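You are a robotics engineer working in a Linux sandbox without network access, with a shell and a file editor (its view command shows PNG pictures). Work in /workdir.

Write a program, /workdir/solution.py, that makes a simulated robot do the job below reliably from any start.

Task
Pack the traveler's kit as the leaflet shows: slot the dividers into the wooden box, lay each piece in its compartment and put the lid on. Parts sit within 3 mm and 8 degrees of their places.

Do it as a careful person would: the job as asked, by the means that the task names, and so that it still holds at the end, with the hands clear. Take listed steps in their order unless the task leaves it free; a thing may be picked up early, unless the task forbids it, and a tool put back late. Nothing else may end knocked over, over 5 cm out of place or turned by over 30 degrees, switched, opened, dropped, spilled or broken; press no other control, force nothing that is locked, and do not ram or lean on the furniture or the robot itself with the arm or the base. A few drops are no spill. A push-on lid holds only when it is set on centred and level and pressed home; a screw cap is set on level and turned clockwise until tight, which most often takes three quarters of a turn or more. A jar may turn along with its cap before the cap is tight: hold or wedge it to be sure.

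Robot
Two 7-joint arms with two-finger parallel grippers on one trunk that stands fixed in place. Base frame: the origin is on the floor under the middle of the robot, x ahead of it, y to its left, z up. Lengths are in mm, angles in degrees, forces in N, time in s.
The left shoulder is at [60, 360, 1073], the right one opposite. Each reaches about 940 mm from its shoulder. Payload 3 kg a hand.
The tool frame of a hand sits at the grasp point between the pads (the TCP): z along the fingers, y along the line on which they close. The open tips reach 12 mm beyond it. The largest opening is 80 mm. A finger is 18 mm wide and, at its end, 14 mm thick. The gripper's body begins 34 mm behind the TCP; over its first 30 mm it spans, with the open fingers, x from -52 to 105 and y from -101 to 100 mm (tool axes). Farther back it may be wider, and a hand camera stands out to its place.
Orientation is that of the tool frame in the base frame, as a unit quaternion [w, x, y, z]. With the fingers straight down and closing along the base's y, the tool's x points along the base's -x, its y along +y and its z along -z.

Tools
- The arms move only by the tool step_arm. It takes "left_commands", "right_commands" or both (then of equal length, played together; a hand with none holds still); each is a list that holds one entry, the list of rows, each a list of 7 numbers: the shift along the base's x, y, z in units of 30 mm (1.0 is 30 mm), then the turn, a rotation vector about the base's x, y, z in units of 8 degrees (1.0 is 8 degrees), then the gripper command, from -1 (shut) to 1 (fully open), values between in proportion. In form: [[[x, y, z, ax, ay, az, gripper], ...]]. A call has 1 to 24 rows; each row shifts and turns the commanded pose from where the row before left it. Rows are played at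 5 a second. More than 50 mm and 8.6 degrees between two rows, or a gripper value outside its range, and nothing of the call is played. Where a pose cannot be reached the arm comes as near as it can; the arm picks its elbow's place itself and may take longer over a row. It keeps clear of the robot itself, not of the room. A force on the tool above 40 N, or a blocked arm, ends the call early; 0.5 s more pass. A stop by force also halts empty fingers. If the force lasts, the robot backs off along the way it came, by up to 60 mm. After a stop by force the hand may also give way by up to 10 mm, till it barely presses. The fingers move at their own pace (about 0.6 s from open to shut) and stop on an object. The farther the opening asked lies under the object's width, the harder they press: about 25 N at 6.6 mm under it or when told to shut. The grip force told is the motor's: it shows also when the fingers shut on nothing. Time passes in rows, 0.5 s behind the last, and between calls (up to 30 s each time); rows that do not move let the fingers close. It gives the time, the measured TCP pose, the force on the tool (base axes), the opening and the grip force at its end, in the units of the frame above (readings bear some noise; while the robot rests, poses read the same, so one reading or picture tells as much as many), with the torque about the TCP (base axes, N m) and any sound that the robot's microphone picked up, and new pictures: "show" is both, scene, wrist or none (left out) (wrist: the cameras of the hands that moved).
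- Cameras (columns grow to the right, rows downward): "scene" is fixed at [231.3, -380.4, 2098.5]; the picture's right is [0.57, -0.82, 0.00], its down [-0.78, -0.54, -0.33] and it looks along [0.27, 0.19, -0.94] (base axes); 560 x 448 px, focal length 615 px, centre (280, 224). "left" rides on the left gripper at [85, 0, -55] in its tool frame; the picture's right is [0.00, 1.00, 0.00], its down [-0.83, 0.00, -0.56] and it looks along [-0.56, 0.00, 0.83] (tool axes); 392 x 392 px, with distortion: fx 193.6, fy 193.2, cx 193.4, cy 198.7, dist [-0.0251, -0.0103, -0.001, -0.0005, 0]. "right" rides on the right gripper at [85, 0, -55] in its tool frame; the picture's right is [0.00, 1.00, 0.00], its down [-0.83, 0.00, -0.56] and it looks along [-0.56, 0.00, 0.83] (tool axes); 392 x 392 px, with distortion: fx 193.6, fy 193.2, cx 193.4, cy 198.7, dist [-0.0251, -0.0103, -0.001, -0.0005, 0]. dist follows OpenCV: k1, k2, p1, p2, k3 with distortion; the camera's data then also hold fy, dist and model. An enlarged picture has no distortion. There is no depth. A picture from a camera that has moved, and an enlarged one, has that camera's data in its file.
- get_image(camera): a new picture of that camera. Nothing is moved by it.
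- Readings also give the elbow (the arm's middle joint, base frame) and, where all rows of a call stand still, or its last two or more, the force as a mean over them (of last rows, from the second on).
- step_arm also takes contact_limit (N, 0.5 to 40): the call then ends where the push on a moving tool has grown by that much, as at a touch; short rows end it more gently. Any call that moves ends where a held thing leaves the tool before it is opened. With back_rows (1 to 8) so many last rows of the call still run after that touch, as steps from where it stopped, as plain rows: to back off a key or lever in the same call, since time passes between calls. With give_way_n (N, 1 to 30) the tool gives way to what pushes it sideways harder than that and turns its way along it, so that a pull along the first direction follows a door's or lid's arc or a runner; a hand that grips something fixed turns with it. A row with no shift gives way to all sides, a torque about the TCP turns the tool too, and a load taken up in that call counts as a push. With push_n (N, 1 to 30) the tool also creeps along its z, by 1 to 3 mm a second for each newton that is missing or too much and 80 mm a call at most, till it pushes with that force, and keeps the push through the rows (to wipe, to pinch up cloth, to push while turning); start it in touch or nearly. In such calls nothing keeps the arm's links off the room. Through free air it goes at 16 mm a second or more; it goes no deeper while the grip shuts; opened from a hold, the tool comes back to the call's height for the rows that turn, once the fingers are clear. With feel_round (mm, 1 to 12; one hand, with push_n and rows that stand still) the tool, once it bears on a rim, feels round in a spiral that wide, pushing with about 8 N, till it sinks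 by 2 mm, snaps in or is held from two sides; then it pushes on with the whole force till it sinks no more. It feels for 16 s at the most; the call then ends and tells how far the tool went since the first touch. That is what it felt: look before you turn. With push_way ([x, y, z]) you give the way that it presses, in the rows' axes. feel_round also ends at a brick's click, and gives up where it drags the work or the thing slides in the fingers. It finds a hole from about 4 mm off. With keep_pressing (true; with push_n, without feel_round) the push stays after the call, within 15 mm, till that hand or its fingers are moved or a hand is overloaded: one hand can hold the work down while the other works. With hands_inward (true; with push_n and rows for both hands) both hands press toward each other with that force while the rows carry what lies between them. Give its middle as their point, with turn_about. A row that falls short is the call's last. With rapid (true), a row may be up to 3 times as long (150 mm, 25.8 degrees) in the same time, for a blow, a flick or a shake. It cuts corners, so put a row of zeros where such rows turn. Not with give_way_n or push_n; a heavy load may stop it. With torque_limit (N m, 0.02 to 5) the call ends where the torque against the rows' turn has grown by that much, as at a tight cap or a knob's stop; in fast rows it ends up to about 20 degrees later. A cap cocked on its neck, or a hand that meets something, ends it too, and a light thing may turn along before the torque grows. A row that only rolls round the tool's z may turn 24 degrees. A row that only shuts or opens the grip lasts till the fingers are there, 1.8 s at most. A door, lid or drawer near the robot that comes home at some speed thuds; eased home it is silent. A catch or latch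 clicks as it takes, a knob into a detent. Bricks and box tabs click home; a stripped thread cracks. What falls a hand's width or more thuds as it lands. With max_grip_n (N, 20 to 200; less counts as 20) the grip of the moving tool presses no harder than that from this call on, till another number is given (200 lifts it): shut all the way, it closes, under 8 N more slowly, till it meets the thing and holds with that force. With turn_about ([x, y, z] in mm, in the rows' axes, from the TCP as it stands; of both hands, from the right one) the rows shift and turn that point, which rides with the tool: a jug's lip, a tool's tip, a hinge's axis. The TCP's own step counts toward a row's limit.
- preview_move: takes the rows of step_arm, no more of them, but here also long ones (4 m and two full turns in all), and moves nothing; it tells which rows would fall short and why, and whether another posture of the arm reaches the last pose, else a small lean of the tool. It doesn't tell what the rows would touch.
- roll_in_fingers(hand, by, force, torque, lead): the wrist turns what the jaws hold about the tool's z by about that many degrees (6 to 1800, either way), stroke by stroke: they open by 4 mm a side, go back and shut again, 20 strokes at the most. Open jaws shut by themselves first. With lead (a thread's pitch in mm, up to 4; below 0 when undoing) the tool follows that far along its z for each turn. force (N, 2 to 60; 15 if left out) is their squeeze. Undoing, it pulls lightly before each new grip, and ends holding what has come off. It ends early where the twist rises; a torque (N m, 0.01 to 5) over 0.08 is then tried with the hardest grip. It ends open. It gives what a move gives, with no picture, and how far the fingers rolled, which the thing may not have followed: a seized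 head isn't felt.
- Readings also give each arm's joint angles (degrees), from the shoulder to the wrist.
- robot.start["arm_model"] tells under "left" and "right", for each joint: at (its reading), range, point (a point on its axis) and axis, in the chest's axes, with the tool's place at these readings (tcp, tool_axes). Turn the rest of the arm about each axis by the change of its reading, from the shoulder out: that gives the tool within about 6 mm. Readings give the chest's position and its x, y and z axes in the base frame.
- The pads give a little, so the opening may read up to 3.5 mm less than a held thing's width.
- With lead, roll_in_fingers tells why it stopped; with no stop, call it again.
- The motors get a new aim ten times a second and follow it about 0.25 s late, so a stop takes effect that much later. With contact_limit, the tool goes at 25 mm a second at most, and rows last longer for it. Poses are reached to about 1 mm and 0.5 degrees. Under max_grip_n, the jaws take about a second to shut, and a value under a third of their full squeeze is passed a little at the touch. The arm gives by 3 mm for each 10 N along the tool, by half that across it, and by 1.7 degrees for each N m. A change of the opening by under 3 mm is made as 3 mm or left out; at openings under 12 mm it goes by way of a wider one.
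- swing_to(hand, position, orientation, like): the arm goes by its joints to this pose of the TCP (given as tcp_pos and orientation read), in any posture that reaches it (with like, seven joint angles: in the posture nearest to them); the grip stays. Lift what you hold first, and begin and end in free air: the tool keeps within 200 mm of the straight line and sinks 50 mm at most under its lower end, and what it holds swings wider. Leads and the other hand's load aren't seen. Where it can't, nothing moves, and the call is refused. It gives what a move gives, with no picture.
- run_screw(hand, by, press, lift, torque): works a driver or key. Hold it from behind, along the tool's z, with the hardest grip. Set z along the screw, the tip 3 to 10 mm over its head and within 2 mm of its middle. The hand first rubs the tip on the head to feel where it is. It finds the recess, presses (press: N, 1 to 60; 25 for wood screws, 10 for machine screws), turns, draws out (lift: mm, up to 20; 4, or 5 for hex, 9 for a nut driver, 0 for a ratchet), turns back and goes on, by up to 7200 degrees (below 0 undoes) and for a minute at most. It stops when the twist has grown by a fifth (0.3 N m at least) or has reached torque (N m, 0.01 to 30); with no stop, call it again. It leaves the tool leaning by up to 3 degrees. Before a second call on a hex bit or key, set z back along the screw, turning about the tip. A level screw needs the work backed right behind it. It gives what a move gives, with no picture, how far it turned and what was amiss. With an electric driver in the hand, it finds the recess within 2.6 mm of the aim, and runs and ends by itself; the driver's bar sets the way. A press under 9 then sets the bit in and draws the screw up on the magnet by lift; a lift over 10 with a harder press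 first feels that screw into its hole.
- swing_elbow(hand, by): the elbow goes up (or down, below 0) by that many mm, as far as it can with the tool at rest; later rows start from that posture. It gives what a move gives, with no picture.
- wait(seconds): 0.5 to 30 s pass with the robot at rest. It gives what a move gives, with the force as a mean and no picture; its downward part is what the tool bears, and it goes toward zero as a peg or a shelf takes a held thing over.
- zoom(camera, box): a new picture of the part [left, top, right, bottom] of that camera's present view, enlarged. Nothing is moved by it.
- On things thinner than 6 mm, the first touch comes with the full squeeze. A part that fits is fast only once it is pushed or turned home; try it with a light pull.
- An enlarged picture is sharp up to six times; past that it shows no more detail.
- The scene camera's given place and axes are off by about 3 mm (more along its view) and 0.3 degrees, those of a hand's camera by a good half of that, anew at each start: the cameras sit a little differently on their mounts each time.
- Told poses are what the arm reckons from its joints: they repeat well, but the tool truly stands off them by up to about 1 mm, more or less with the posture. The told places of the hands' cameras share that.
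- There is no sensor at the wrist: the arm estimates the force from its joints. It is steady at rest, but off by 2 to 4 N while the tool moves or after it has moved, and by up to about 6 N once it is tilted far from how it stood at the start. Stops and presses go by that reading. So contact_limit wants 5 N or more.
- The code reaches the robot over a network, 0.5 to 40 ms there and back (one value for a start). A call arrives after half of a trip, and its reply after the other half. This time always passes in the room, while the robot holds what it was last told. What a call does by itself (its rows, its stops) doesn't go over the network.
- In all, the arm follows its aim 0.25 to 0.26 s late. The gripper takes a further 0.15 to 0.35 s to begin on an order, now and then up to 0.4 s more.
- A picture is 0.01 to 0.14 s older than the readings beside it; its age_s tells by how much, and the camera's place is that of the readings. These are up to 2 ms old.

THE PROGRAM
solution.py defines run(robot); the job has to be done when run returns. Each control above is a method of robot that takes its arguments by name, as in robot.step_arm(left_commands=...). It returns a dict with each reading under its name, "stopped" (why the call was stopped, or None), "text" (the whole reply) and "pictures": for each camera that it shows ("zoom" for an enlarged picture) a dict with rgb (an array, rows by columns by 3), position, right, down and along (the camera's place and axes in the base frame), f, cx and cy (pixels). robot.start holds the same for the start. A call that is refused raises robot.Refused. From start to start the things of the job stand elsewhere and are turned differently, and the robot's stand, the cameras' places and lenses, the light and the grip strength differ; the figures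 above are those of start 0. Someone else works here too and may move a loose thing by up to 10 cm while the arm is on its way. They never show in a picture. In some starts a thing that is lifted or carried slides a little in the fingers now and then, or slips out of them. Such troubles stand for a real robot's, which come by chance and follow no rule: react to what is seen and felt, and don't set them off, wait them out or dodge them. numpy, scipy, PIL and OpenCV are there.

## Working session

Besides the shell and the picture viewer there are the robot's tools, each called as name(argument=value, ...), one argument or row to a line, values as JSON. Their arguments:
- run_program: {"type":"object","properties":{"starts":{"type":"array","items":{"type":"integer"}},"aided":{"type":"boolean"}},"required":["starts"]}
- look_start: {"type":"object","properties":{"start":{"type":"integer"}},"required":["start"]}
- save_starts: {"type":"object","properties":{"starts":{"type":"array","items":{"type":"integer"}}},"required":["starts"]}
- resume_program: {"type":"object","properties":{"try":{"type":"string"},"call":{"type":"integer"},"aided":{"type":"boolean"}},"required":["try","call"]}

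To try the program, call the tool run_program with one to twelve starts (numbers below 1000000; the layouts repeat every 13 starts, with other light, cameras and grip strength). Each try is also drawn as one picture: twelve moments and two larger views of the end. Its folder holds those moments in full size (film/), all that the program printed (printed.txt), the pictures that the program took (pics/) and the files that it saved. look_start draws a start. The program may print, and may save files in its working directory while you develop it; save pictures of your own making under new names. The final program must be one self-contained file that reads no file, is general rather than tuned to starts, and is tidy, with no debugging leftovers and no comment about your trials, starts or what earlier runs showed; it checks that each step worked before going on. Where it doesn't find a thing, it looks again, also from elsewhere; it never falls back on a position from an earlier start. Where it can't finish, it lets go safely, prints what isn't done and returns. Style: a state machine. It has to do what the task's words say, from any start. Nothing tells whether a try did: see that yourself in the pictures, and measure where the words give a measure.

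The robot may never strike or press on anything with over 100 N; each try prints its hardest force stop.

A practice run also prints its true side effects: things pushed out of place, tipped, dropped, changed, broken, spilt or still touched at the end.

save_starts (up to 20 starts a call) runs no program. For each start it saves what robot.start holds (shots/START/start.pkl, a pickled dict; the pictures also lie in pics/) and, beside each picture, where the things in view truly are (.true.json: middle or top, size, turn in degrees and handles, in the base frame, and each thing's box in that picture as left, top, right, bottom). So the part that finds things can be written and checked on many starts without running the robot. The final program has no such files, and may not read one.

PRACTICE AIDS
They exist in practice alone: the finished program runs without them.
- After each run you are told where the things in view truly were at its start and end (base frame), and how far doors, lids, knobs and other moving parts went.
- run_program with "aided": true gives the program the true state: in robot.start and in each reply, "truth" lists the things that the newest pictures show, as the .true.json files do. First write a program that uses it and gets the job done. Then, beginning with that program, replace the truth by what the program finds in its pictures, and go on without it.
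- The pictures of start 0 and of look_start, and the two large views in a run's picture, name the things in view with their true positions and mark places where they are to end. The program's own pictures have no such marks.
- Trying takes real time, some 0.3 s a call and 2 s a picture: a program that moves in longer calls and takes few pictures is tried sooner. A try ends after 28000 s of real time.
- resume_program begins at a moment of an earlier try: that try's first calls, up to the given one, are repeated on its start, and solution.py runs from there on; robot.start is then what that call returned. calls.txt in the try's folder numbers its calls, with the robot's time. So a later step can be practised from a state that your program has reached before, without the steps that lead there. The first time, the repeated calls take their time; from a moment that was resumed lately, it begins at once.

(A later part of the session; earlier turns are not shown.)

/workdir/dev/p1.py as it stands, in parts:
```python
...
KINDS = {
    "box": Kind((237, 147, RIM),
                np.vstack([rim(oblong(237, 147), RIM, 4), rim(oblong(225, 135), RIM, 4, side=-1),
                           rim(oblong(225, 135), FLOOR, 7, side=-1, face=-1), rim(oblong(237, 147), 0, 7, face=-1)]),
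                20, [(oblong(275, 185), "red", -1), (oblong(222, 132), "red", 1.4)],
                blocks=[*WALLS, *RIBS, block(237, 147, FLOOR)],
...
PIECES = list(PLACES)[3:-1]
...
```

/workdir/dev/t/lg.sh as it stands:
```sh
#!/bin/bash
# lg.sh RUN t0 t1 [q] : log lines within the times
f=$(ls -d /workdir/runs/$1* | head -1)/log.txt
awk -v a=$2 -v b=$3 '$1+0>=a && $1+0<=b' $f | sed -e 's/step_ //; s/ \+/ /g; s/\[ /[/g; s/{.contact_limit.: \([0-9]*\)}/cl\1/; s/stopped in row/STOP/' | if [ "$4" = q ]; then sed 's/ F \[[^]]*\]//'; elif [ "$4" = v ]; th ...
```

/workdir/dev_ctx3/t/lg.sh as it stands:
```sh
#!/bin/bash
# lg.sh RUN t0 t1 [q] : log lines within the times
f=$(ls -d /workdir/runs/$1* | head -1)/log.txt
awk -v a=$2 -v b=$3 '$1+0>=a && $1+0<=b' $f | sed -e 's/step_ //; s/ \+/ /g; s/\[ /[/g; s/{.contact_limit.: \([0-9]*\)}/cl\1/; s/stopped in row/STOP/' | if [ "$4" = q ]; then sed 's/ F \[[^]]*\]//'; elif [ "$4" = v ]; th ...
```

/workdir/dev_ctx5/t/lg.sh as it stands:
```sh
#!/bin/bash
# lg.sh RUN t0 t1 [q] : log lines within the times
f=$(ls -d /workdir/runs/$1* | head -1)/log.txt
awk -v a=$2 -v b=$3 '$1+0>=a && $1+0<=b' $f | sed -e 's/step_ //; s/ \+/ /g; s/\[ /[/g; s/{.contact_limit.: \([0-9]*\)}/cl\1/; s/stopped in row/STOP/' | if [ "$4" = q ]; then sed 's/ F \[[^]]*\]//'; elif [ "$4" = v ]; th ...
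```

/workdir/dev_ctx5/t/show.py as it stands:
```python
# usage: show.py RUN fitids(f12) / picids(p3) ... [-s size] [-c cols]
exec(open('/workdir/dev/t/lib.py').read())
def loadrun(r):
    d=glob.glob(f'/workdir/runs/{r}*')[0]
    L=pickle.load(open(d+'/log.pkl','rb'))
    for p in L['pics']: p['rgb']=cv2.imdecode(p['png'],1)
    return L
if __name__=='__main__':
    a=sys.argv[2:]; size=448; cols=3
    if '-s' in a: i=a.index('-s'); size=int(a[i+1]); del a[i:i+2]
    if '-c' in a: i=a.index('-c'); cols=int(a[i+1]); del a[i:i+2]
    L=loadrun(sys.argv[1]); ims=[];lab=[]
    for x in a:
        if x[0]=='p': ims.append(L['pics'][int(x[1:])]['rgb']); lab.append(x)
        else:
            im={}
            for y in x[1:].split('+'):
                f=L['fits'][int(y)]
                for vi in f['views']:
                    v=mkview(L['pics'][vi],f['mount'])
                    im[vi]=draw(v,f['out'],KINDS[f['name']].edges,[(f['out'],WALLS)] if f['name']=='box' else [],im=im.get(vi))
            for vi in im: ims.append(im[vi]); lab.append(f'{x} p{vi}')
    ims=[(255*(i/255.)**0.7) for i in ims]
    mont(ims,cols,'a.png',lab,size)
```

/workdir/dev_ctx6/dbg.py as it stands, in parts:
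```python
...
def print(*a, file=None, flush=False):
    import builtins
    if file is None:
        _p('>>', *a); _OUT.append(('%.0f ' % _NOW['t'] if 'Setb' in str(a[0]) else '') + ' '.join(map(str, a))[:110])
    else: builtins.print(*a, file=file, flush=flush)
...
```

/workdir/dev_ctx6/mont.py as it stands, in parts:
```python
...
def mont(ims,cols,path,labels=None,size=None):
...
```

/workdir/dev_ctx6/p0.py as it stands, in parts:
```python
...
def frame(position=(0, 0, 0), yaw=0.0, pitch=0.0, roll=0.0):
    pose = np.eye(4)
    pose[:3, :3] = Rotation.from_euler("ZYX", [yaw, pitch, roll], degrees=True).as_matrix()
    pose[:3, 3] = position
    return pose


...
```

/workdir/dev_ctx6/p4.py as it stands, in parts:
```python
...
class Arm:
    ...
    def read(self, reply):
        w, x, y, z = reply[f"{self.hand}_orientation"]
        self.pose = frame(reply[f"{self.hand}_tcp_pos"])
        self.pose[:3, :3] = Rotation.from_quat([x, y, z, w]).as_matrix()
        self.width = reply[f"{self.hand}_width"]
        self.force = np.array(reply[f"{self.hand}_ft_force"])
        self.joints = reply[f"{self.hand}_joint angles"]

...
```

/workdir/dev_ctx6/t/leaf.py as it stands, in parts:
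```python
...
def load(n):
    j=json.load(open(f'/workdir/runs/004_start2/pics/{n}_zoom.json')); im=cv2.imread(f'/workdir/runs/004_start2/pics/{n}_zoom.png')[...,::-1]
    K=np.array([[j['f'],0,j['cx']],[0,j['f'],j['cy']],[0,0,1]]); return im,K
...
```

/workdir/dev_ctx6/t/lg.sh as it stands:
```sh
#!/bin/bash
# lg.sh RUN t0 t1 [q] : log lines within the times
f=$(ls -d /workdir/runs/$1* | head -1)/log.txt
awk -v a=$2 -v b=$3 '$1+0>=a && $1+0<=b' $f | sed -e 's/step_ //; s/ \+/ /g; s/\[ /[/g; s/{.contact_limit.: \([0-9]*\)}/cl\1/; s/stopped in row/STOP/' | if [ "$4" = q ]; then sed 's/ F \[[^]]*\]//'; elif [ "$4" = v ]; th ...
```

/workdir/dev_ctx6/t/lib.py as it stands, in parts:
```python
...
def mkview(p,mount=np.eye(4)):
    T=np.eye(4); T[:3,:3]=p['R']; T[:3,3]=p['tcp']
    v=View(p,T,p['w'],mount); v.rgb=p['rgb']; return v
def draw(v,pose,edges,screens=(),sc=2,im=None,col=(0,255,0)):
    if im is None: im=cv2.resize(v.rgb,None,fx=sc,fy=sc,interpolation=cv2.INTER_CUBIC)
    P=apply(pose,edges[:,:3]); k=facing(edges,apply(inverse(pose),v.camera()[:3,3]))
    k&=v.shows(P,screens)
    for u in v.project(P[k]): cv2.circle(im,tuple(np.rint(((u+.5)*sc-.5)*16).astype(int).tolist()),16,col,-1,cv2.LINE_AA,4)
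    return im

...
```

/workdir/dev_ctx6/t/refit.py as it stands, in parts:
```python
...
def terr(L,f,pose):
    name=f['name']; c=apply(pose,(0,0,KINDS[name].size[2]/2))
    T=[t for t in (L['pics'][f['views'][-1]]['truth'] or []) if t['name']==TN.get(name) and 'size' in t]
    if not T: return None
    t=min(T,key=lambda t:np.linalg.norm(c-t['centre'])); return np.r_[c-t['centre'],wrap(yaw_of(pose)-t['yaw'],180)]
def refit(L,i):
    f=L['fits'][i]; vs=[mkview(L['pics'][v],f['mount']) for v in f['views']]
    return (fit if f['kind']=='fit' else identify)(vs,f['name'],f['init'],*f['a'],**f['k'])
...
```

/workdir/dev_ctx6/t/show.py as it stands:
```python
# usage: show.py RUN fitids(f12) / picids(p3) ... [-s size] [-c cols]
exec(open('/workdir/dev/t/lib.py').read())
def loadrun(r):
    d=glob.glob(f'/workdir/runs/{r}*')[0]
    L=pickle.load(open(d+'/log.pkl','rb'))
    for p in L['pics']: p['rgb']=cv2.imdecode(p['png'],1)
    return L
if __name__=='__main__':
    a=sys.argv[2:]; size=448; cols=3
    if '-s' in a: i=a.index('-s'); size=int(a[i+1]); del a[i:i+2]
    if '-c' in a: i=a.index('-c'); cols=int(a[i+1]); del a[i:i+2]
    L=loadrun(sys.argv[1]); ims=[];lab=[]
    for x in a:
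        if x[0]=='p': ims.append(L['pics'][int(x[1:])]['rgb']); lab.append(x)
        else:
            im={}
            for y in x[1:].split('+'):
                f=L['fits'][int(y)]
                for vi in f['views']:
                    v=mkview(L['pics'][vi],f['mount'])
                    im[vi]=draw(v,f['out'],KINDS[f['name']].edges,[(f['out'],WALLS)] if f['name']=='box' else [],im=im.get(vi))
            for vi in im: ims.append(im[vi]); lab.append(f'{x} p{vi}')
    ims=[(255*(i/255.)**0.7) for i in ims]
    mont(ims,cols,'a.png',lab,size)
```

View /workdir/view/a.png

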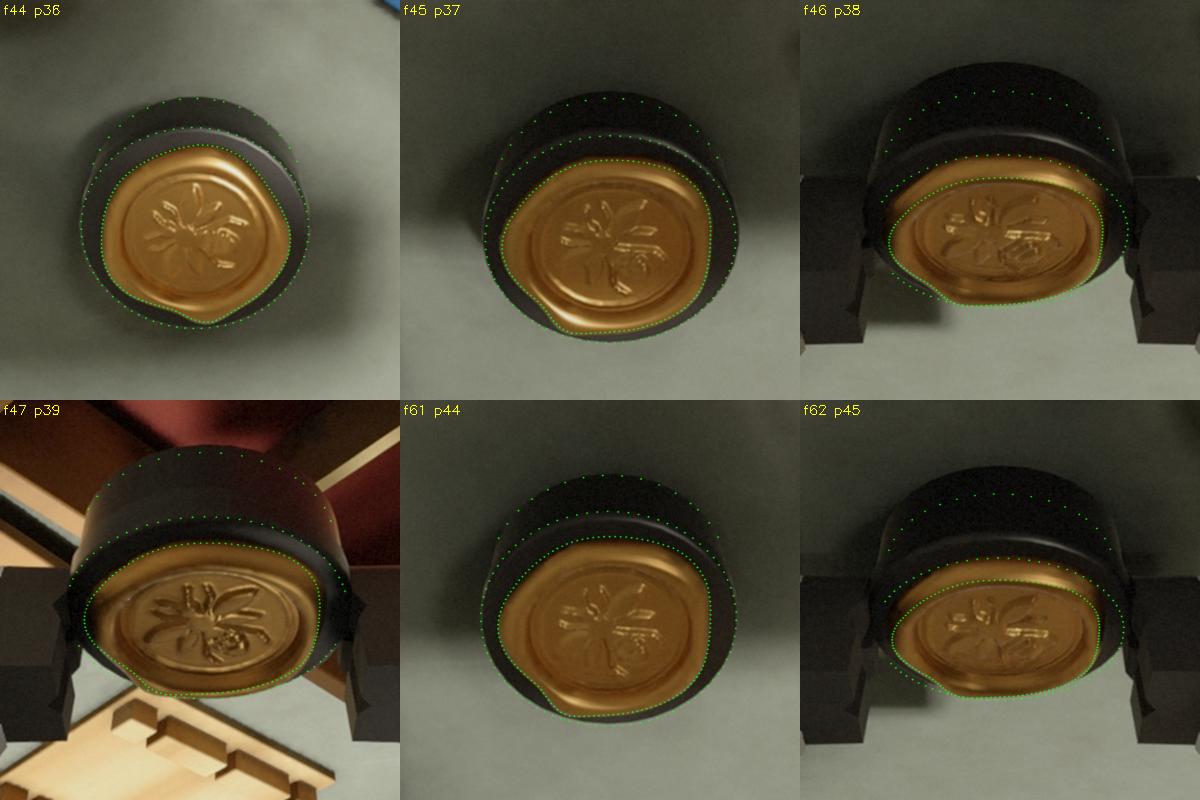

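```bash
cd /workdir && grep -h -E "cal |fit[0-9]+ box" runs/028_start42/log.txt | head -32 | cut -c1-170; grep -H " cal " runs/02[678]*/log.txt | cut -c6-150
```

```text
  14.6   fit0 box v[0, 1, 2] q0.86 [ 778.5 -128.3  739.1] 90.1/0.0 moved [-0.3  3.5 -0.9] 0.1 err [ 3.5  1.7 -0.9] -179.9 tilt 0
  32.3   fit1 box v[3] q0.92 [ 776.7 -129.9  741.4] 90.0/0.0 moved [-1.6  1.8  1.4] -0.1 err [1.7 0.1 1.4] 180.0 tilt 0
  32.3   fit2 box v[4] q0.88 [ 776.2 -128.1  740.4] 90.0/0.0 moved [0.2 2.4 0.4] -0.1 err [1.2 1.9 0.4] 180.0 tilt 0
  32.3   fit3 box v[5] q0.92 [ 774.2 -127.9  740.5] 90.0/0.0 moved [0.4 4.4 0.5] -0.0 err [-0.8  2.1  0.5] -180.0 tilt 0
  32.3   cal [ 1.28 -0.08  0.7 ] [-0.03  0.05  0.  ] 0.88 err [0.5 0.9 0. ] 180.0 tilt 0
  50.6   fit15 box v[7] q0.81 [ 774.8 -128.6  740.2] -90.0/0.0 moved [-0.5 -0.7  0.2] 0.0 err [-0.2  1.4  0.2] -0.0 tilt 0
  55.0   fit16 box v[8] q0.91 [ 775.8 -129.3  741.3] -90.1/0.0 moved [0.7 1.1 1.3] -0.1 err [0.8 0.7 1.3] -0.1 tilt 0
  67.3   fit17 box v[9] q0.78 [ 751.7 -139.9  739.8] -85.1/0.0 moved [ 0.9  0.2 -0.2] -0.1 err [ 0.7  0.1 -0.2] -0.1 tilt 0
  91.0   fit22 box v[14] q0.86 [ 751.9 -139.8  739.6] -85.1/0.0 moved [-0.1  0.2 -0.4] -0.0 err [ 0.9  0.2 -0.4] -0.1 tilt 0
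  97.0   fit23 box v[15] q0.86 [ 751.8 -139.7  739.6] -85.1/0.0 moved [-0.1 -0.1 -0.4] -0.0 err [ 0.8  0.3 -0.4] -0.1 tilt 0
 111.1   fit24 box v[16] q0.93 [ 752.7 -140.   739.8] -85.1/0.0 moved [ 0.4  0.9 -0.2] -0.0 err [ 0.7  1.  -0.2] -0.1 tilt 0
 138.7   fit30 box v[22] q0.69 [ 752.8 -140.7  740.4] -85.3/0.0 moved [ 0.7 -0.   0.4] -0.2 err [0.8 0.3 0.4] -0.3 tilt 0
 144.7   fit31 box v[23] q0.86 [ 753.  -140.6  739.7] -85.2/0.0 moved [-0.1  0.3 -0.3] 0.1 err [ 1.   0.4 -0.3] -0.2 tilt 0
 155.5   fit32 box v[24] q0.90 [ 752.7 -141.   739.6] -85.4/0.0 moved [ 0.4 -0.4 -0.4] -0.2 err [ 0.7 -0.  -0.4] -0.4 tilt 0
 183.9   fit38 box v[30] q0.81 [ 753.5 -140.9  739.5] -85.2/0.0 moved [-0.1  0.8 -0.5] 0.1 err [ 0.5  0.1 -0.5] -0.2 tilt 0
 190.0   fit39 box v[31] q0.83 [ 753.8 -141.1  739.9] -85.2/0.0 moved [ 0.3  0.3 -0.1] 0.0 err [ 0.8 -0.1 -0.1] -0.2 tilt 0
 200.4   fit40 box v[32] q0.94 [ 753.8 -141.   739.7] -85.3/0.0 moved [-0.2 -0.  -0.3] -0.0 err [ 0.8  1.  -0.3] -0.3 tilt 0
 295.4   fit48 box v[40, 41, 42] q0.95 [ 754.2 -140.2  739.4] 95.0/0.0 moved [-0.2 -0.1 -0.6] -4.0 err [ 1.2  1.8 -0.6] -180.0 tilt 0
 321.7   fit64 box v[47] q0.83 [ 753.6 -141.3  739.7] -85.3/0.0 moved [ 1.  -0.6 -0.3] -0.3 err [ 0.6  0.7 -0.3] -0.3 tilt 0
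 337.0   fit65 box v[48] q0.88 [ 754.2 -142.7  739.5] -85.3/0.0 moved [ 1.5  0.4 -0.5] -0.0 err [ 1.2 -0.7 -0.5] -0.3 tilt 0
 337.0   fit66 box v[49] q0.74 [ 754.2 -141.9  739.5] -85.3/0.0 moved [-0.9  0.1  0. ] 0.0 err [ 1.2  0.1 -0.5] -0.3 tilt 0
 349.4   fit68 box v[51, 52, 53] q0.95 [ 754.4 -140.6  739.3] 94.9/0.0 moved [-1.  -2.3 -0.7] -4.1 err [ 1.4  1.4 -0.7] 179.9 tilt 0
 358.0   fit79 box v[54] q0.88 [ 754.  -141.4  740.9] -85.3/0.0 moved [ 0.7 -0.4  0.9] -0.2 err [1.  0.6 0.9] -0.3 tilt 0
 358.0   fit80 box v[55] q0.69 [ 753.5 -142.2  740.9] -85.3/0.0 moved [ 0.7 -0.6  0. ] -0.0 err [ 0.5 -0.2  0.9] -0.3 tilt 0
 370.5   fit82 box v[57, 58, 59] q0.82 [ 754.4 -143.2  739.6] 95.0/0.0 moved [-1.5 -2.1 -0.4] -4.0 err [ 1.4 -1.2 -0.4] 180.0 tilt 0
 379.4   fit94 box v[60] q0.86 [ 754.3 -141.4  740.6] -85.3/0.0 moved [-1.7  0.1  0.6] -0.3 err [1.3 0.6 0.6] -0.3 tilt 0
 379.4   fit95 box v[61] q0.79 [ 753.7 -142.1  740.6] -85.3/0.0 moved [ 0.6 -0.7  0. ] 0.0 err [ 0.7 -0.1  0.6] -0.3 tilt 0
 391.9   fit97 box v[63, 64, 65] q0.95 [ 753.8 -140.9  739.2] 95.0/0.0 moved [-1.2 -1.6 -0.8] -4.0 err [ 0.8  1.1 -0.8] 180.0 tilt 0
 400.5   fit108 box v[66] q0.86 [ 754.2 -141.5  741.4] -85.3/0.0 moved [0.6 0.4 1.4] -0.3 err [1.2 0.5 1.4] -0.3 tilt 0
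 400.5   fit109 box v[67] q0.67 [ 753.4 -142.3  741.4] -85.3/0.0 moved [ 0.7 -0.9  0. ] -0.0 err [ 0.4 -0.3  1.4] -0.3 tilt 0
 413.0   fit113 box v[70, 71, 72] q0.82 [ 753.7 -140.6  739. ] 95.0/0.0 moved [ 1.1 -1.9 -1. ] -4.0 err [ 0.7  1.4 -1. ] 180.0 tilt 0
 421.5   fit124 box v[73] q0.87 [ 754.  -141.2  741.5] -85.3/0.0 moved [0.7 0.3 1.5] -0.3 err [1.  0.8 1.5] -0.3 tilt 0
026_start26/log.txt:  33.5   cal [-0.75 -1.63  1.61] [-0.15  0.02  0.01] 0.93 err [ 0.3 -0.8  0. ] -179.9 tilt 0
026_start26/log.txt: 594.2   cal [ 2.39 -0.47 -1.34] [-0.03  0.06  0.  ] 0.92 err [  0.6  -0.7 -10.5] 180.0 tilt 0
026_start28/log.txt:  36.0   cal [ 1.33 -0.62  0.83] [0.13 0.08 0.  ] 0.87 err [0.4 0.7 0. ] 179.5 tilt 0
026_start28/log.txt: 616.4   cal [-0.45 -0.68  0.39] [-0.02 -0.02 -0.  ] 0.96 err [  1.2   0.4 -10.5] -179.9 tilt 0
026_start35/log.txt:  35.2   cal [-1.15 -0.69 -0.14] [-0.17  0.06  0.01] 0.77 err [ 0.4 -0.5  0. ] -0.3 tilt 0
026_start35/log.txt: 684.9   cal [ 0.48  0.21 -0.02] [-0.14  0.11 -0.02] 0.84 err [ -0.3  -0.8 -10.5] -179.6 tilt 0
026_start37/log.txt:  34.0   cal [-2.42 -0.7   1.65] [0.25 0.06 0.01] 0.88 err [-0.7  1.   0. ] 0.6 tilt 0
026_start37/log.txt: 635.5   cal [ 0.26 -0.67 -0.85] [ 0.07 -0.08  0.01] 0.93 err [  0.3   1.  -10.5] -179.6 tilt 0
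026_start40/log.txt:  34.3   cal [-0.52 -0.21  0.89] [ 0.28 -0.13 -0.02] 0.91 err [-0.6 -0.7  0. ] -179.8 tilt 0
026_start40/log.txt: 716.2   cal [ 1.58 -0.69 -3.02] [0.07 0.01 0.01] 0.93 err [ -0.9   0.4 -10.5] -179.9 tilt 0
026_start46/log.txt:  32.2   cal [-0.69  2.02  2.82] [ 0.08  0.   -0.02] 0.88 err [-0.8  1.2  0. ] -179.6 tilt 0
026_start46/log.txt: 581.0   cal [0.01 2.48 1.01] [ 0.05 -0.1  -0.02] 0.92 err [  0.1   1.3 -10.5] -179.9 tilt 0
027_start31/log.txt:  34.1   cal [1.42 2.15 0.41] [-0.1   0.07 -0.03] 0.94 err [-0.7  0.5  0. ] -179.5 tilt 0
027_start31/log.txt: 616.0   cal [-0.22  0.41 -0.59] [-0.  0. -0.] 0.93 err [ -0.1   0.3 -10.5] 179.8 tilt 0
027_start36/log.txt:  36.4   cal [ 0.45  0.5  -1.97] [ 0.21  0.04 -0.  ] 0.84 err [0.5 0.4 0. ] -179.5 tilt 0
027_start36/log.txt: 613.7   cal [-1.26  1.27  3.06] [-0.05  0.04  0.  ] 0.92 err [  0.9  -1.1 -10.5] 179.7 tilt 0
027_start38/log.txt:  34.6   cal [ 0.08 -1.64  3.64] [-0.16  0.05  0.01] 0.95 err [0.1 1.5 0. ] 179.9 tilt 0
027_start38/log.txt: 591.5   cal [ 0.37 -0.   -2.45] [-0.03  0.01  0.01] 0.92 err [  0.7   0.  -10.5] -179.9 tilt 0
027_start48/log.txt:  33.7   cal [ 1.43 -2.16 -3.97] [-0.02  0.14  0.02] 0.85 err [ 0.6 -0.3  0. ] -0.4 tilt 0
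027_start48/log.txt: 616.3   cal [-1.11 -0.56  2.51] [0.12 0.09 0.01] 0.93 err [  1.6   0.9 -10.5] -179.8 tilt 0
028_start42/log.txt:  32.3   cal [ 1.28 -0.08  0.7 ] [-0.03  0.05  0.  ] 0.88 err [0.5 0.9 0. ] 180.0 tilt 0
028_start43/log.txt:  34.3   cal [ 0.47 -1.28  0.36] [-0.05  0.21  0.03] 0.95 err [1.  0.3 0. ] -179.6 tilt 0
028_start45/log.txt:  32.6   cal [ 1.39 -1.77 -0.78] [ 0.19 -0.    0.01] 0.92 err [-0.1  0.5  0. ] 179.4 tilt 0
028_start45/log.txt: 802.1   cal [-0.77 -0.84 -3.57] [-0.21  0.04  0.  ] 0.93 err [  1.    0.  -10.5] 179.8 tilt 0
028_start47/log.txt:  33.9   cal [ 0.91 -0.23  0.79] [-0.02  0.27  0.01] 0.89 err [ 0.1 -1.3  0. ] -179.5 tilt 0
```

```bash
cd /workdir && cat dev/t/lib.py; cat dev/t/refit.py; grep -h -E "(fit|ident|held)[0-9]+ .*(tin|tape|stamp|pink|manila|key )" runs/028_start42/log.txt | head -40 | cut -c1-150 | grep -v 'v\[0, 1, 2'
```

```text
import sys,pickle,glob,time; sys.path.insert(0,'/workdir/dev')
exec(''.join(open(f).read() for f in sorted(glob.glob('/workdir/dev/p[0-9].py'))))
from layouts import truth
from mont import mont
def mkview(p,mount=np.eye(4)):
    T=np.eye(4); T[:3,:3]=p['R']; T[:3,3]=p['tcp']
    v=View(p,T,p['w'],mount); v.rgb=p['rgb']; return v
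def draw(v,pose,edges,screens=(),sc=2,im=None,col=(0,255,0)):
    if im is None: im=cv2.resize(v.rgb,None,fx=sc,fy=sc,interpolation=cv2.INTER_CUBIC)
    P=apply(pose,edges[:,:3]); k=facing(edges,apply(inverse(pose),v.camera()[:3,3]))
    k&=v.shows(P,screens)
    for u in v.project(P[k]): cv2.circle(im,tuple(np.rint(((u+.5)*sc-.5)*16).astype(int).tolist()),16,col,-1,cv2.LINE_AA,4)
    return im

TN={'box':'keepsake box','lid':'keepsake box lid','divider rest':'divider rest','key rest':'key rest','long divider':'long divider','bee tin':'bee seal tin','tree tin':'tree seal tin','teal tape':'teal washi tape','stamp box':'postage stamp box','pink tickets':'pink ticket bundle','manila tags':'manila tag bundle','red tape':'red washi tape','key':'little brass key'}
def alltruth(s):
    T={}
    for k in (s%13,s%13+13):
        if k<20: T.update(truth(k))
    o=glob.glob(f'/workdir/runs/008_start{s%13}/out.pkl')
    if o:
        for p in pickle.load(open(o[0],'rb'))['survey']:
            for t in p['truth']:
                if 'short' not in t['name'] and 'size' in t: T.setdefault(t['name'],t)
    return T
def tpose(t): return frame([*t['centre'][:2],t['foot_top_z'][0]],t['yaw'])
exec(open('/workdir/dev/t/show.py').read().split("\nif __name__")[0])
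TN['first short divider']=TN['second short divider']='short divider'
def terr(L,f,pose):
    name=f['name']; c=apply(pose,(0,0,KINDS[name].size[2]/2))
    T=[t for t in (L['pics'][f['views'][-1]]['truth'] or []) if t['name']==TN.get(name) and 'size' in t]
    if not T: return None
    t=min(T,key=lambda t:np.linalg.norm(c-t['centre'])); return np.r_[c-t['centre'],wrap(yaw_of(pose)-t['yaw'],180)]
def refit(L,i):
    f=L['fits'][i]; vs=[mkview(L['pics'][v],f['mount']) for v in f['views']]
    return (fit if f['kind']=='fit' else identify)(vs,f['name'],f['init'],*f['a'],**f['k'])
if __name__=='__main__':
    L=loadrun(sys.argv[1]); print({p['rgb'].shape for p in L['pics']})
    for i,f in enumerate(L['fits']):
        if len(sys.argv)>2 and str(i) not in sys.argv[2:]: continue
        o,q=refit(L,i); a,b=terr(L,f,f['out']),terr(L,f,o)
        print(i,f['name'][:12],'q %.2f->%.2f'%(f['q'],q),'' if a is None else (a.round(1).tolist(),b.round(1).tolist()))
 202.4   ident42 bee tin v[34] q0.90 [ 903.7 -204.8  740. ] -170.0/0.0 moved [-2.  -0.4  0. ] -170.0 err [1.7 1.2 0. ] 0.0 tilt 0
 216.6   fit43 bee tin v[35] q0.93 [ 902.6 -205.2  740. ] -170.0/0.0 moved [1.1 0.3 0. ] -0.0 err [0.6 0.8 0. ] 0.0 tilt 0
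 245.1   ident44 bee tin v[36] q0.91 [ 840.8 -421.8  740. ] 161.5/0.0 moved [-2.6  1.4  0. ] 1.0 err [ 1.8 -0.8  0. ] 0.5 tilt 0
 250.0   fit45 bee tin v[37] q0.84 [ 843.3 -419.5  740. ] 161.5/0.0 moved [-1.7 -2.9  0. ] 0.0 err [4.3 1.5 0. ] 0.5 tilt 0
 254.7   held46 bee tin v[38] q0.75 [ 848.  -418.3  737.6] 161.5/1.1 moved [-4.3 -2.4 -2.4] 0.1 err [ 8.1  3.8 -2.4] 0.5 tilt 0
 265.9   held47 bee tin v[39] q0.70 [783.4 -60.  808.2] -85.3/1.0 moved [5.3 3.7 1.7] 0.0 err [-1.5  1.8 -0.8] 8.7 tilt 0
 295.4   fit51 pink tickets v[40, 41, 42] q0.97 [ 648.6 -407.8  740. ] 125.3/0.0 moved [ 0.  -0.2  0. ] -0.1 err [1.6 1.2 0. ] -179.7 tilt 0
 295.4   fit52 stamp box v[40, 41, 42] q0.50 [ 791.3 -373.7  740. ] 53.4/0.0 moved [0.2 0.  0. ] 0.2 err [ 1.3  1.3 -0.1] 179.4 tilt 0
 295.4   fit53 teal tape v[40, 41, 42] q0.80 [ 918.  -461.3  740. ] 0.0/0.0 moved [0.4 0.  0. ] 0.0 err [2.  0.7 0.5] 75.0 tilt 0
 295.4   fit54 red tape v[40, 41, 42] q0.74 [ 779.4 -440.9  740. ] 0.0/0.0 moved [0.3 0.3 0. ] 0.0 err [1.4 1.1 0.5] -156.0 tilt 0
 295.4   fit55 tree tin v[40, 41, 42] q0.88 [ 644.7 -261.4  740. ] 0.0/0.0 moved [-0.   0.1  0. ] 0.0 err [1.7 1.6 0. ] 152.0 tilt 0
 295.4   fit56 manila tags v[40, 41, 42] q0.97 [ 858.1 -301.9  740. ] 93.7/0.0 moved [0.4 0.2 0. ] 0.2 err [1.1 1.1 0.4] -0.3 tilt 0
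 295.4   fit57 key rest v[40, 41, 42] q0.83 [ 603.7 -120.6  740. ] 124.2/0.0 moved [0.6 0.  0. ] -0.2 
 295.4   fit58 bee tin v[40, 41, 42] q0.63 [ 842.5 -420.1  742.3] 161.7/2.0 moved [-4.3 -3.7  0. ] 0.0 err [3.2 1.8 2.3] 8.7 tilt 0
 295.4   fit59 stamp box v[40, 41, 42] q0.50 [ 791.3 -373.7  740. ] 53.3/0.0 moved [ 1.  -0.8  0. ] 0.8 err [ 1.3  1.3 -0.1] 179.3 tilt 0
 300.3   ident60 bee tin v[43] q0.60 [ 841.1 -421.5  742.3] 153.7/2.0 moved [0.9 1.8 0. ] -8.0 err [1.9 0.4 2.3] 0.7 tilt 0
 304.9   fit61 bee tin v[44] q0.57 [ 840.9 -421.3  742.3] 153.7/2.0 moved [ 0.3 -0.1 -0. ] -0.0 err [1.6 0.6 2.3] 0.7 tilt 0
 309.6   held62 bee tin v[45] q0.71 [ 848.  -419.8  737.8] 153.8/1.0 moved [-5.8 -4.2 -4.7] 0.0 err [ 9.2  2.2 -2.2] 0.8 tilt 0
 321.7   held63 bee tin v[46] q0.72 [781.7 -57.6 807.6] -85.1/1.2 moved [5.8 4.8 2.7] 0.0 err [-0.4  1.5  0.6] 0.9 tilt 2
 337.0   ident67 bee tin v[50] q0.78 [776.1 -53.7 744.5] -86.3/0.0 moved [-6.6 -5.4  0. ] -1.0 err [ 1.1  1.3 -0.5] -0.3 tilt 0
 349.4   fit71 pink tickets v[51, 52, 53] q0.99 [ 648.4 -408.5  740. ] 125.3/0.0 moved [-0.5  0.6  0. ] -0.1 err [1.4 0.5 0. ] -179.7 tilt 0
 349.4   fit72 stamp box v[51, 52, 53] q0.51 [ 791.  -374.4  740. ] 53.3/0.0 moved [-0.7 -0.2  0. ] 0.1 err [ 1.   0.6 -0.1] 179.3 tilt 0
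 349.4   fit73 teal tape v[51, 52, 53] q0.81 [ 917.5 -462.   740. ] 0.0/0.0 moved [-0.5 -0.6  0. ] 0.0 err [1.5 0.  0.5] 75.0 tilt 0
 349.4   fit74 red tape v[51, 52, 53] q0.73 [ 779.  -441.6  740. ] 0.0/0.0 moved [-0.4 -0.7  0. ] 0.0 err [1.  0.4 0.5] -156.0 tilt 0
 349.4   fit75 tree tin v[51, 52, 53] q0.92 [ 644.6 -262.1  740. ] 0.0/0.0 moved [-0.1 -0.7  0. ] 0.0 err [1.6 0.9 0. ] 152.0 tilt 0
 349.4   fit76 manila tags v[51, 52, 53] q0.97 [ 858.  -302.6  740. ] 93.7/0.0 moved [-0.8  0.2  0. ] 0.0 err [1.  0.4 0.4] -0.3 tilt 0
 349.4   fit77 key rest v[51, 52, 53] q0.88 [ 604.  -120.6  740. ] 124.4/0.0 moved [-0.2 -0.2  0. ] 0.2 
 349.4   fit78 stamp box v[51, 52, 53] q0.52 [ 791.  -374.5  740. ] 53.3/0.0 moved [ 0.2 -1.1  0. ] 0.8 err [ 1.   0.5 -0.1] 179.3 tilt 0
 358.0   ident81 bee tin v[56] q0.77 [774.9 -54.9 745.9] -86.3/0.0 moved [-5.7 -6.   0. ] -1.0 err [-0.1  0.1  0.9] -0.3 tilt 0
 370.5   fit85 pink tickets v[57, 58, 59] q0.87 [ 648.4 -408.   740. ] 125.3/0.0 moved [ 0.4 -0.3  0. ] 0.1 err [1.4 1.  0. ] -179.7 tilt 0
 370.5   fit86 stamp box v[57, 58, 59] q0.54 [ 790.3 -376.1  740. ] 53.2/0.0 moved [-1.7 -0.4  0. ] -0.0 err [ 0.3 -1.1 -0.1] 179.2 tilt 0
 370.5   fit87 teal tape v[57, 58, 59] q0.81 [ 917.8 -461.5  740. ] 0.0/0.0 moved [0.3 0.5 0. ] 0.0 err [1.8 0.5 0.5] 75.0 tilt 0
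```

```bash
cd /workdir && cat > dev/t/pieceerr.py <<'E'
# errors of piece fits in the tool frame, by kind of look
exec(open('/workdir/dev/t/refit.py').read().split("\nif __name__")[0])
from collections import defaultdict
D=defaultdict(list); CASES=[]
for d in sorted(glob.glob('/workdir/runs/02[0-9]*')+glob.glob('/workdir/runs/0[3-9][0-9]*')):
    try: L=pickle.load(open(d+'/log.pkl','rb'))
    except Exception: continue
    be=[terr(L,f,f['out']) for f in L['fits'] if f['name']=='box' and f['q']>.7 and len(f['views'])==1]
    be=[e for e in be if e is not None]
    if not be: continue
    b=np.median(be,axis=0)*[1,1,0,0]
    for i,f in enumerate(L['fits']):
        if f['name'] not in PIECES or len(f['views'])!=1 or f['q']<.35: continue
        e=terr(L,f,f['out']); p=L['pics'][f['views'][0]]
        if e is None or np.linalg.norm(e[:3])>15: continue
        e=e-b
        kind=f['kind']+('-low' if f['kind']=='held' and p['tcp'][2]<800 else '')
        D[f['name'],kind].append([*(p['R'].T@e[:3]),f['q']]); CASES.append((d[14:],i,f['name'],kind,p['R'].T@e[:3]))
if __name__=='__main__':
  for k in sorted(D):
    a=np.array(D[k]); print('%-13s %-9s n%3d'%(*k,len(a)),'med',np.median(a,0).round(1),'sd',a.std(0).round(1),'x range',a[:,0].min().round(1),a[:,0].max().round(1))
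E
python3 dev/t/pieceerr.py
```

```text
bee tin       fit       n 65 med [-1.2  0.1  0.   0.8] sd [1.  0.6 0.4 0.1] x range -3.5 3.2
bee tin       held      n 38 med [-0.6  0.1 -0.8  0.7] sd [2.1 0.5 1.1 0.1] x range -10.2 0.4
bee tin       held-low  n 38 med [-1.1  0.1 -0.8  0.7] sd [1.8 0.5 1.1 0. ] x range -8.3 0.7
bee tin       ident     n183 med [-0.5  0.1 -0.   0.8] sd [0.7 0.5 0.4 0.1] x range -3.7 1.3
key           fit       n 41 med [-1.3  0.8 -0.2  0.8] sd [0.7 0.9 0.7 0.1] x range -2.8 0.4
key           held      n 38 med [-0.9  0.8 -1.   0.9] sd [0.9 0.7 1.2 0.1] x range -1.9 2.5
key           held-low  n 38 med [-1.4  0.8 -0.9  0.8] sd [0.9 0.8 1.3 0.1] x range -2.6 1.8
key           ident     n 83 med [ 0.5  0.8 -0.2  0.8] sd [0.6 1.5 0.9 0.1] x range -1.2 1.6
manila tags   fit       n118 med [-0.4 -0.1 -0.3  1. ] sd [0.5 0.5 0.3 0.1] x range -1.9 2.1
manila tags   held      n 33 med [-0.4 -0.1  0.1  1. ] sd [0.8 0.4 1.1 0.1] x range -1.3 3.2
manila tags   held-low  n 36 med [-0.7 -0.   0.8  1. ] sd [0.4 0.4 0.3 0. ] x range -1.8 0.2
manila tags   ident     n 58 med [-0.1  0.1 -0.3  1. ] sd [0.8 0.6 0.1 0.2] x range -1.1 4.5
pink tickets  fit       n104 med [-0.1 -0.   0.   1. ] sd [0.5 0.4 0.3 0. ] x range -2.6 1.6
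pink tickets  held      n 34 med [ 0.1 -0.1 -0.2  0.9] sd [0.6 0.5 0.4 0. ] x range -1.3 1.2
pink tickets  held-low  n 35 med [-0.  -0.  -0.2  1. ] sd [0.4 0.6 0.3 0. ] x range -1.0 0.9
pink tickets  ident     n 36 med [-0.   0.1  0.   0.9] sd [0.4 0.4 0.  0.1] x range -0.8 0.9
red tape      fit       n105 med [-0.1  0.  -0.5  1. ] sd [0.5 0.4 0.3 0.1] x range -1.3 1.1
red tape      held      n 32 med [-3.8  0.1  2.3  0.9] sd [0.4 0.4 0.4 0. ] x range -4.5 -2.8
red tape      held-low  n 33 med [-3.9  0.2  2.6  0.9] sd [0.5 0.3 0.3 0. ] x range -4.9 -2.9
red tape      ident     n 54 med [-0.2 -0.2 -0.5  1. ] sd [0.5 0.5 0.  0. ] x range -1.6 0.9
stamp box     fit       n117 med [-0.2 -0.1  0.1  1. ] sd [0.5 0.4 0.2 0.1] x range -1.8 0.6
stamp box     held      n 34 med [-2.1 -0.1  1.3  0.9] sd [0.6 0.3 0.5 0. ] x range -3.3 -1.0
stamp box     held-low  n 34 med [-2.3 -0.1  1.3  0.9] sd [0.6 0.4 0.4 0.1] x range -4.5 -1.4
stamp box     ident     n 51 med [0.  0.1 0.2 1. ] sd [0.6 0.5 0.  0.1] x range -3.2 0.8
teal tape     fit       n 83 med [-0.2  0.  -0.5  1. ] sd [0.6 0.4 0.2 0.1] x range -2.0 1.4
teal tape     held      n 34 med [-3.3 -0.   2.1  0.9] sd [0.6 0.5 0.4 0. ] x range -5.3 -2.3
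teal tape     held-low  n 34 med [-3.4 -0.   2.4  0.9] sd [0.6 0.4 0.3 0. ] x range -4.5 -1.5
teal tape     ident     n 48 med [-0.   0.1 -0.5  1. ] sd [0.5 0.5 0.  0. ] x range -1.3 1.2
tree tin      fit       n 44 med [-0.8  0.1 -0.   0.7] sd [0.7 0.5 0.  0.1] x range -1.9 0.6
tree tin      held      n 35 med [-1.5  0.  -0.4  0.7] sd [0.6 0.5 0.4 0.1] x range -2.6 -0.7
tree tin      held-low  n 35 med [-1.5  0.  -0.6  0.7] sd [0.6 0.5 0.3 0. ] x range -2.6 -0.0
tree tin      ident     n121 med [-0.3  0.  -0.   0.9] sd [0.5 0.6 0.4 0.1] x range -1.5 1.3
```

```bash
cd /workdir && cat > /tmp/a.py <<'E'
exec(open('/workdir/dev/t/pieceerr.py').read().split("\nif __name__")[0])
for c in CASES:
    if c[2]=='bee tin' and (c[4][0]<-2.2 or c[4][0]>2): print(c[0],c[1],c[3],c[4].round(1))
L=loadrun('028_start42'); ims=[]
for i,z in ((45,0),(46,0),(44,0)):
    f=L['fits'][i]; v=mkview(L['pics'][f['views'][0]],f['mount'])
    P=frame((839.8,-420.6,740),161.2)
    im=draw(v,P,KINDS['bee tin'].edges,sc=3); ims.append(255*(im/255.)**.55)
mont(ims,3,'a.png',['a','b','c'],620)
E
python3 /tmp/a.py
```

```text
020_start0 43 fit [3.2 2.  0. ]
020_start10 49 fit [-3.2 -0.5  1.3]
020_start2 46 held-low [-3.1  0.3  3.6]
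020_start2 47 held [-10.2   0.2   3.4]
020_start5 48 held [-8.2  0.1  3.1]
022_start16 57 ident [-3.7 -1.3 -0. ]
023_start27 62 held-low [-2.3 -0.1 -0.5]
023_start27 63 held [-2.5  0.5  1.1]
023_start29 46 held-low [-2.4 -0.1 -0.6]
026_start40 44 ident [-2.4  1.  -0. ]
026_start46 45 held [-4.5 -1.1  0.1]
027_start31 42 fit [-2.4  0.3 -0. ]
027_start38 43 fit [-3.2 -0.5  1. ]
028_start42 45 fit [-3.5 -0.6 -0. ]
028_start42 46 held-low [-8.  -0.2  2.4]
028_start42 47 held [-2.7  0.5  0.8]
028_start42 62 held-low [-8.3 -1.   2.5]
```

View /workdir/view/a.png

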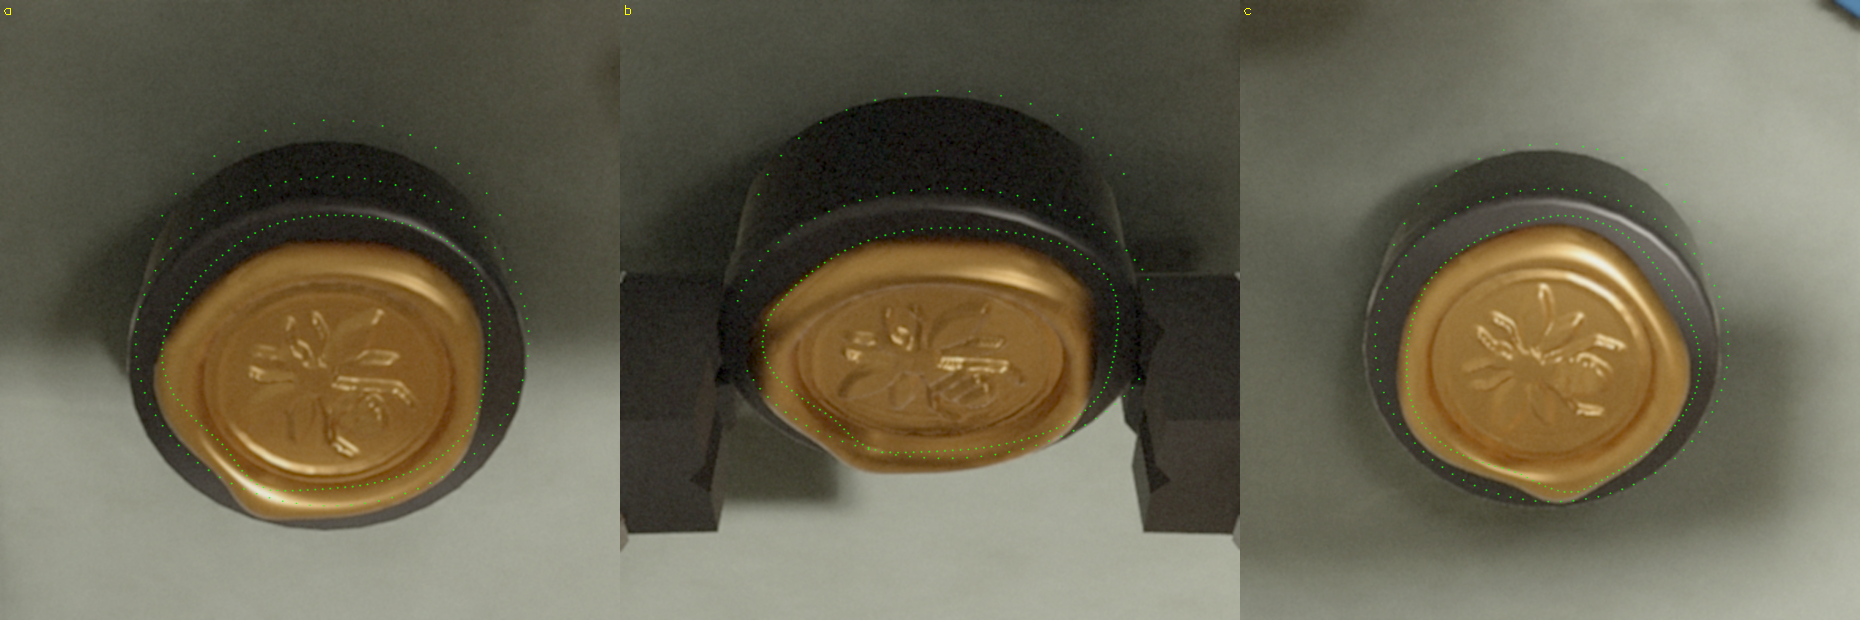

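```bash
cd /workdir && cat > /tmp/a.py <<'E'
exec(open('/workdir/dev/t/pieceerr.py').read().split("\nif __name__")[0])
L=loadrun('028_start42')
print([k for k in L['pics'][37] if k not in('png','rgb','truth')])
for i in range(33,51):
    p=L['pics'][i]; print(i,p['t'],p.get('age_s'),np.round(p['R'].T@(np.array(p['position'])-p['tcp']),2),np.round(p['R'].T@np.array(p['along']),4), [ (t['centre']) for t in p['truth'] if t['name']=='bee seal tin'])
E
python3 /tmp/a.py; W=170 dev/t/lg.sh 028_start42 240 251 | cut -c1-190
```

```text
['position', 'right', 'down', 'along', 'f', 'cx', 'cy', 'age_s', 'tcp', 'R', 'w', 't']
33 200.4 0.099 [ 84.79  -0.41 -56.4 ] [-0.5635  0.0021  0.8261] [[902.0, -206.0, 748.0]]
34 202.4 0.099 [ 84.95  -0.54 -55.82] [-5.634e-01  5.000e-04  8.262e-01] [[902.0, -206.0, 748.0]]
35 216.6 0.114 [ 85.58   0.72 -55.78] [-0.561  -0.0015  0.8278] [[902.0, -206.0, 748.0]]
36 245.1 0.112 [ 84.8   -0.68 -56.24] [-5.628e-01  3.000e-04  8.265e-01] [[839.0, -421.0, 748.0]]
37 250.0 0.096 [ 85.39  -0.49 -55.53] [-5.643e-01  1.000e-04  8.256e-01] [[839.0, -421.0, 748.0]]
38 254.7 0.11 [ 85.21  -0.8  -56.03] [-5.640e-01  2.000e-04  8.258e-01] [[840.0, -422.0, 748.0]]
39 265.9 0.105 [ 85.49   0.64 -56.1 ] [-5.618e-01 -1.000e-04  8.272e-01] [[785.0, -62.0, 817.0]]
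40 289.3 0.109 [ 85.1   -0.85 -55.78] [-0.5638  0.0018  0.8259] [[839.0, -422.0, 748.0]]
41 291.4 0.088 [ 85.31  -0.73 -55.92] [-0.5635  0.0016  0.8262] [[839.0, -422.0, 748.0]]
42 295.4 0.087 [ 84.85  -0.59 -55.76] [-0.5638  0.0012  0.8259] [[839.0, -422.0, 748.0]]
43 300.3 0.107 [ 84.73  -0.6  -55.61] [-0.5626  0.002   0.8268] [[839.0, -422.0, 748.0]]
44 304.9 0.115 [ 84.82  -0.67 -55.89] [-0.5625  0.0015  0.8268] [[839.0, -422.0, 748.0]]
45 309.6 0.096 [ 85.09  -0.81 -55.73] [-0.5638  0.0016  0.8259] [[839.0, -422.0, 748.0]]
46 321.7 0.102 [ 8.536e+01  5.000e-02 -5.614e+01] [-5.616e-01 -7.000e-04  8.274e-01] [[782.0, -59.0, 815.0]]
47 321.7 0.082 [ 85.42   0.13 -56.14] [-5.616e-01 -7.000e-04  8.274e-01] [[782.0, -59.0, 815.0]]
48 337.0 0.109 [ 85.18  -0.75 -55.67] [-0.5642 -0.      0.8258] [[775.0, -55.0, 753.0]]
49 337.0 0.109 [ 85.18  -0.75 -55.77] [-5.642e-01  3.000e-04  8.258e-01] [[775.0, -55.0, 753.0]]
50 337.0 0.082 [ 85.28  -0.71 -55.77] [-5.643e-01  4.000e-04  8.257e-01] [[775.0, -55.0, 753.0]]
 242.7 #175 r n13 [809.9, -345.8, 880.0] yaw -4.4 lean 0.2 w 50.2 F [0.2, 1.2, 0.1] 
 243.8 #176 swing r n0 [810.0, -346.2, 880.5] yaw -4.2 lean 0.3 w 50.2 F [-1.1, 1.2, -1.3] 
 245.1 #177 r n3 [827.6, -416.0, 879.7] yaw -4.2 lean 0.2 w 50.2 F [-0.8, 0.9, 0.0] 
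 245.1 ident44 bee tin v[36] q0.91 [840.8 -421.8 740. ] 161.5/0.0 moved [-2.6 1.4 0. ] 1.0 err [1.8 -0.8 0. ] 0.5 tilt 0
 245.1 STATE plan_packing bee tin
 245.1 STATE fetch bee tin
 246.3 #179 r n3 [809.7, -346.6, 879.5] yaw -4.2 lean 0.2 w 50.2 F [0.3, 1.1, -0.7] 
 248.0 #180 r n6 [810.4, -345.7, 880.2] yaw 26.6 lean 0.1 w 50.2 F [-0.6, 0.9, 0.2] 
 249.1 #181 r n3 [840.6, -421.6, 880.9] yaw 26.5 lean 0.1 w 50.2 F [-0.7, 1.9, -1.0] 
 250.0 #182 r n2 [840.9, -422.2, 828.6] yaw 26.5 lean 0.1 w 50.2 F [-0.3, 1.1, -0.3] 
 250.0 fit45 bee tin v[37] q0.84 [843.3 -419.5 740. ] 161.5/0.0 moved [-1.7 -2.9 0. ] 0.0 err [4.3 1.5 0. ] 0.5 tilt 0
```

```bash
cd /workdir && cat > /tmp/a.py <<'E'
exec(open('/workdir/dev/t/refit.py').read().split("\nif __name__")[0])
import re
R=[]
for d in sorted(glob.glob('/workdir/runs/02[0-9]*')):
    try: L=pickle.load(open(d+'/log.pkl','rb'))
    except Exception: continue
    be=[terr(L,f,f['out']) for f in L['fits'] if f['name']=='box' and f['q']>.7 and len(f['views'])==1]
    be=[e for e in be if e is not None]
    if not be: continue
    b=np.median(be,axis=0)*[1,1,0,0]
    moves={}; prev=None
    for l in open(d+'/log.txt'):
        m=re.match(r'\s*([\d.]+) #\d+ (\w+) +[rl] n(\d+) \[(\S+), (\S+), (\S+)\]',l)
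        if m:
            P=np.array([float(x) for x in m.groups()[3:]])
            if prev is not None: moves[float(m[1])]=(int(m[3]),P-prev)
            prev=P
    for i,f in enumerate(L['fits']):
        if f['name'] not in PIECES[:-1] or len(f['views'])!=1 or f['q']<.5 or f['kind']!='fit': continue
        e=terr(L,f,f['out']); p=L['pics'][f['views'][0]]
        if e is None or np.linalg.norm(e[:3])>15 or p['tcp'][2]>850 or abs(p['R'][2,2])<.99 or abs(e[2])>1: continue
        e=p['R'].T@(e-b)[:3]
        k=min(moves,key=lambda t:abs(t-p['t'])); n,dp=moves[k]
        R.append((p['age_s'],e[0],e[1],n,dp[2],np.hypot(*dp[:2]),PIECES.index(f['name']),np.hypot(p['tcp'][0]-60,p['tcp'][1]+360)))
R=np.array(R); print(len(R))
for lo,hi in ((0,.04),(.04,.07),(.07,.09),(.09,.11),(.11,.2)):
    for nm,s in (('tin',R[:,6]<2),('rest',R[:,6]>=2)):
        k=(R[:,0]>=lo)&(R[:,0]<hi)&s&(R[:,4]<-30)
        if k.any(): print(lo,hi,nm,k.sum(),R[k,1].mean().round(2),R[k,1].std().round(2),R[k,1].min().round(1))
for lo,hi in ((0,650),(650,720),(720,760),(760,780),(780,900)):
    for nm,s in (('tin',R[:,6]<2),('rest',R[:,6]>=2)):
        k=(R[:,7]>=lo)&(R[:,7]<hi)&s
        if k.any(): print(lo,hi,nm,k.sum(),R[k,1].mean().round(2),R[k,1].std().round(2),R[k,1].min().round(1))
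print(R[R[:,1]<-1.8].round(2))
E
python3 /tmp/a.py
```

```text
276
0 0.04 tin 42 -0.97 0.54 -2.0
0 0.04 rest 98 -0.3 0.44 -1.2
0.04 0.07 tin 21 -1.01 1.07 -2.4
0.04 0.07 rest 50 -0.39 0.46 -1.3
0.07 0.09 tin 7 -1.46 0.42 -2.0
0.07 0.09 rest 12 -0.61 1.0 -1.9
0.09 0.11 tin 4 -1.99 0.9 -3.5
0.09 0.11 rest 15 -0.65 0.97 -2.6
0.11 0.2 tin 8 -0.12 0.92 -2.0
0.11 0.2 rest 19 -0.42 0.78 -1.3
0 650 tin 35 -1.02 0.62 -2.0
0 650 rest 84 -0.29 0.59 -1.8
650 720 tin 15 -0.69 1.17 -2.0
650 720 rest 29 -0.53 0.35 -1.2
720 760 tin 9 -0.94 0.8 -1.6
720 760 rest 29 -0.52 0.62 -1.8
760 780 tin 5 -0.92 0.96 -2.4
760 780 rest 20 -0.52 0.58 -1.9
780 900 tin 18 -1.22 0.83 -3.5
780 900 rest 32 -0.28 0.71 -2.6
[[ 2.0000e-02 -2.0500e+00 -3.0000e-01  2.0000e+00 -5.1700e+01  2.2000e-01
   0.0000e+00  5.3728e+02]
 [ 1.1000e-01 -2.0500e+00 -1.1000e-01  2.0000e+00 -5.1700e+01  4.1000e-01
   0.0000e+00  7.9160e+02]
 [ 9.0000e-02 -1.8100e+00  3.7000e-01  2.0000e+00 -5.2100e+01  3.2000e-01
   1.0000e+00  5.4776e+02]
 [ 8.0000e-02 -1.9000e+00  6.6000e-01  2.0000e+00 -5.1200e+01  7.6000e-01
   2.0000e+00  7.6471e+02]
 [ 8.0000e-02 -1.8200e+00  2.5000e-01  2.0000e+00 -5.2100e+01  5.8000e-01
   3.0000e+00  6.3208e+02]
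 [ 9.0000e-02 -2.0400e+00  1.0000e-02  2.0000e+00 -5.1300e+01  4.2000e-01
   0.0000e+00  6.8018e+02]
 [ 7.0000e-02 -1.8200e+00  1.6000e-01  2.0000e+00 -5.1800e+01  2.2000e-01
   1.0000e+00  5.4756e+02]
 [ 1.0000e-01 -2.6000e+00  1.1600e+00  2.0000e+00 -5.1700e+01  8.2000e-01
   4.0000e+00  7.9728e+02]
 [ 8.0000e-02 -1.8700e+00  3.9000e-01  2.0000e+00 -5.1600e+01  3.6000e-01
   0.0000e+00  5.3372e+02]
 [ 5.0000e-02 -2.4100e+00  3.4000e-01  2.0000e+00 -5.1500e+01  5.0000e-01
   0.0000e+00  7.7905e+02]
 [ 1.0000e-01 -3.5000e+00 -5.7000e-01  2.0000e+00 -5.2300e+01  6.7000e-01
   0.0000e+00  7.8337e+02]]
```

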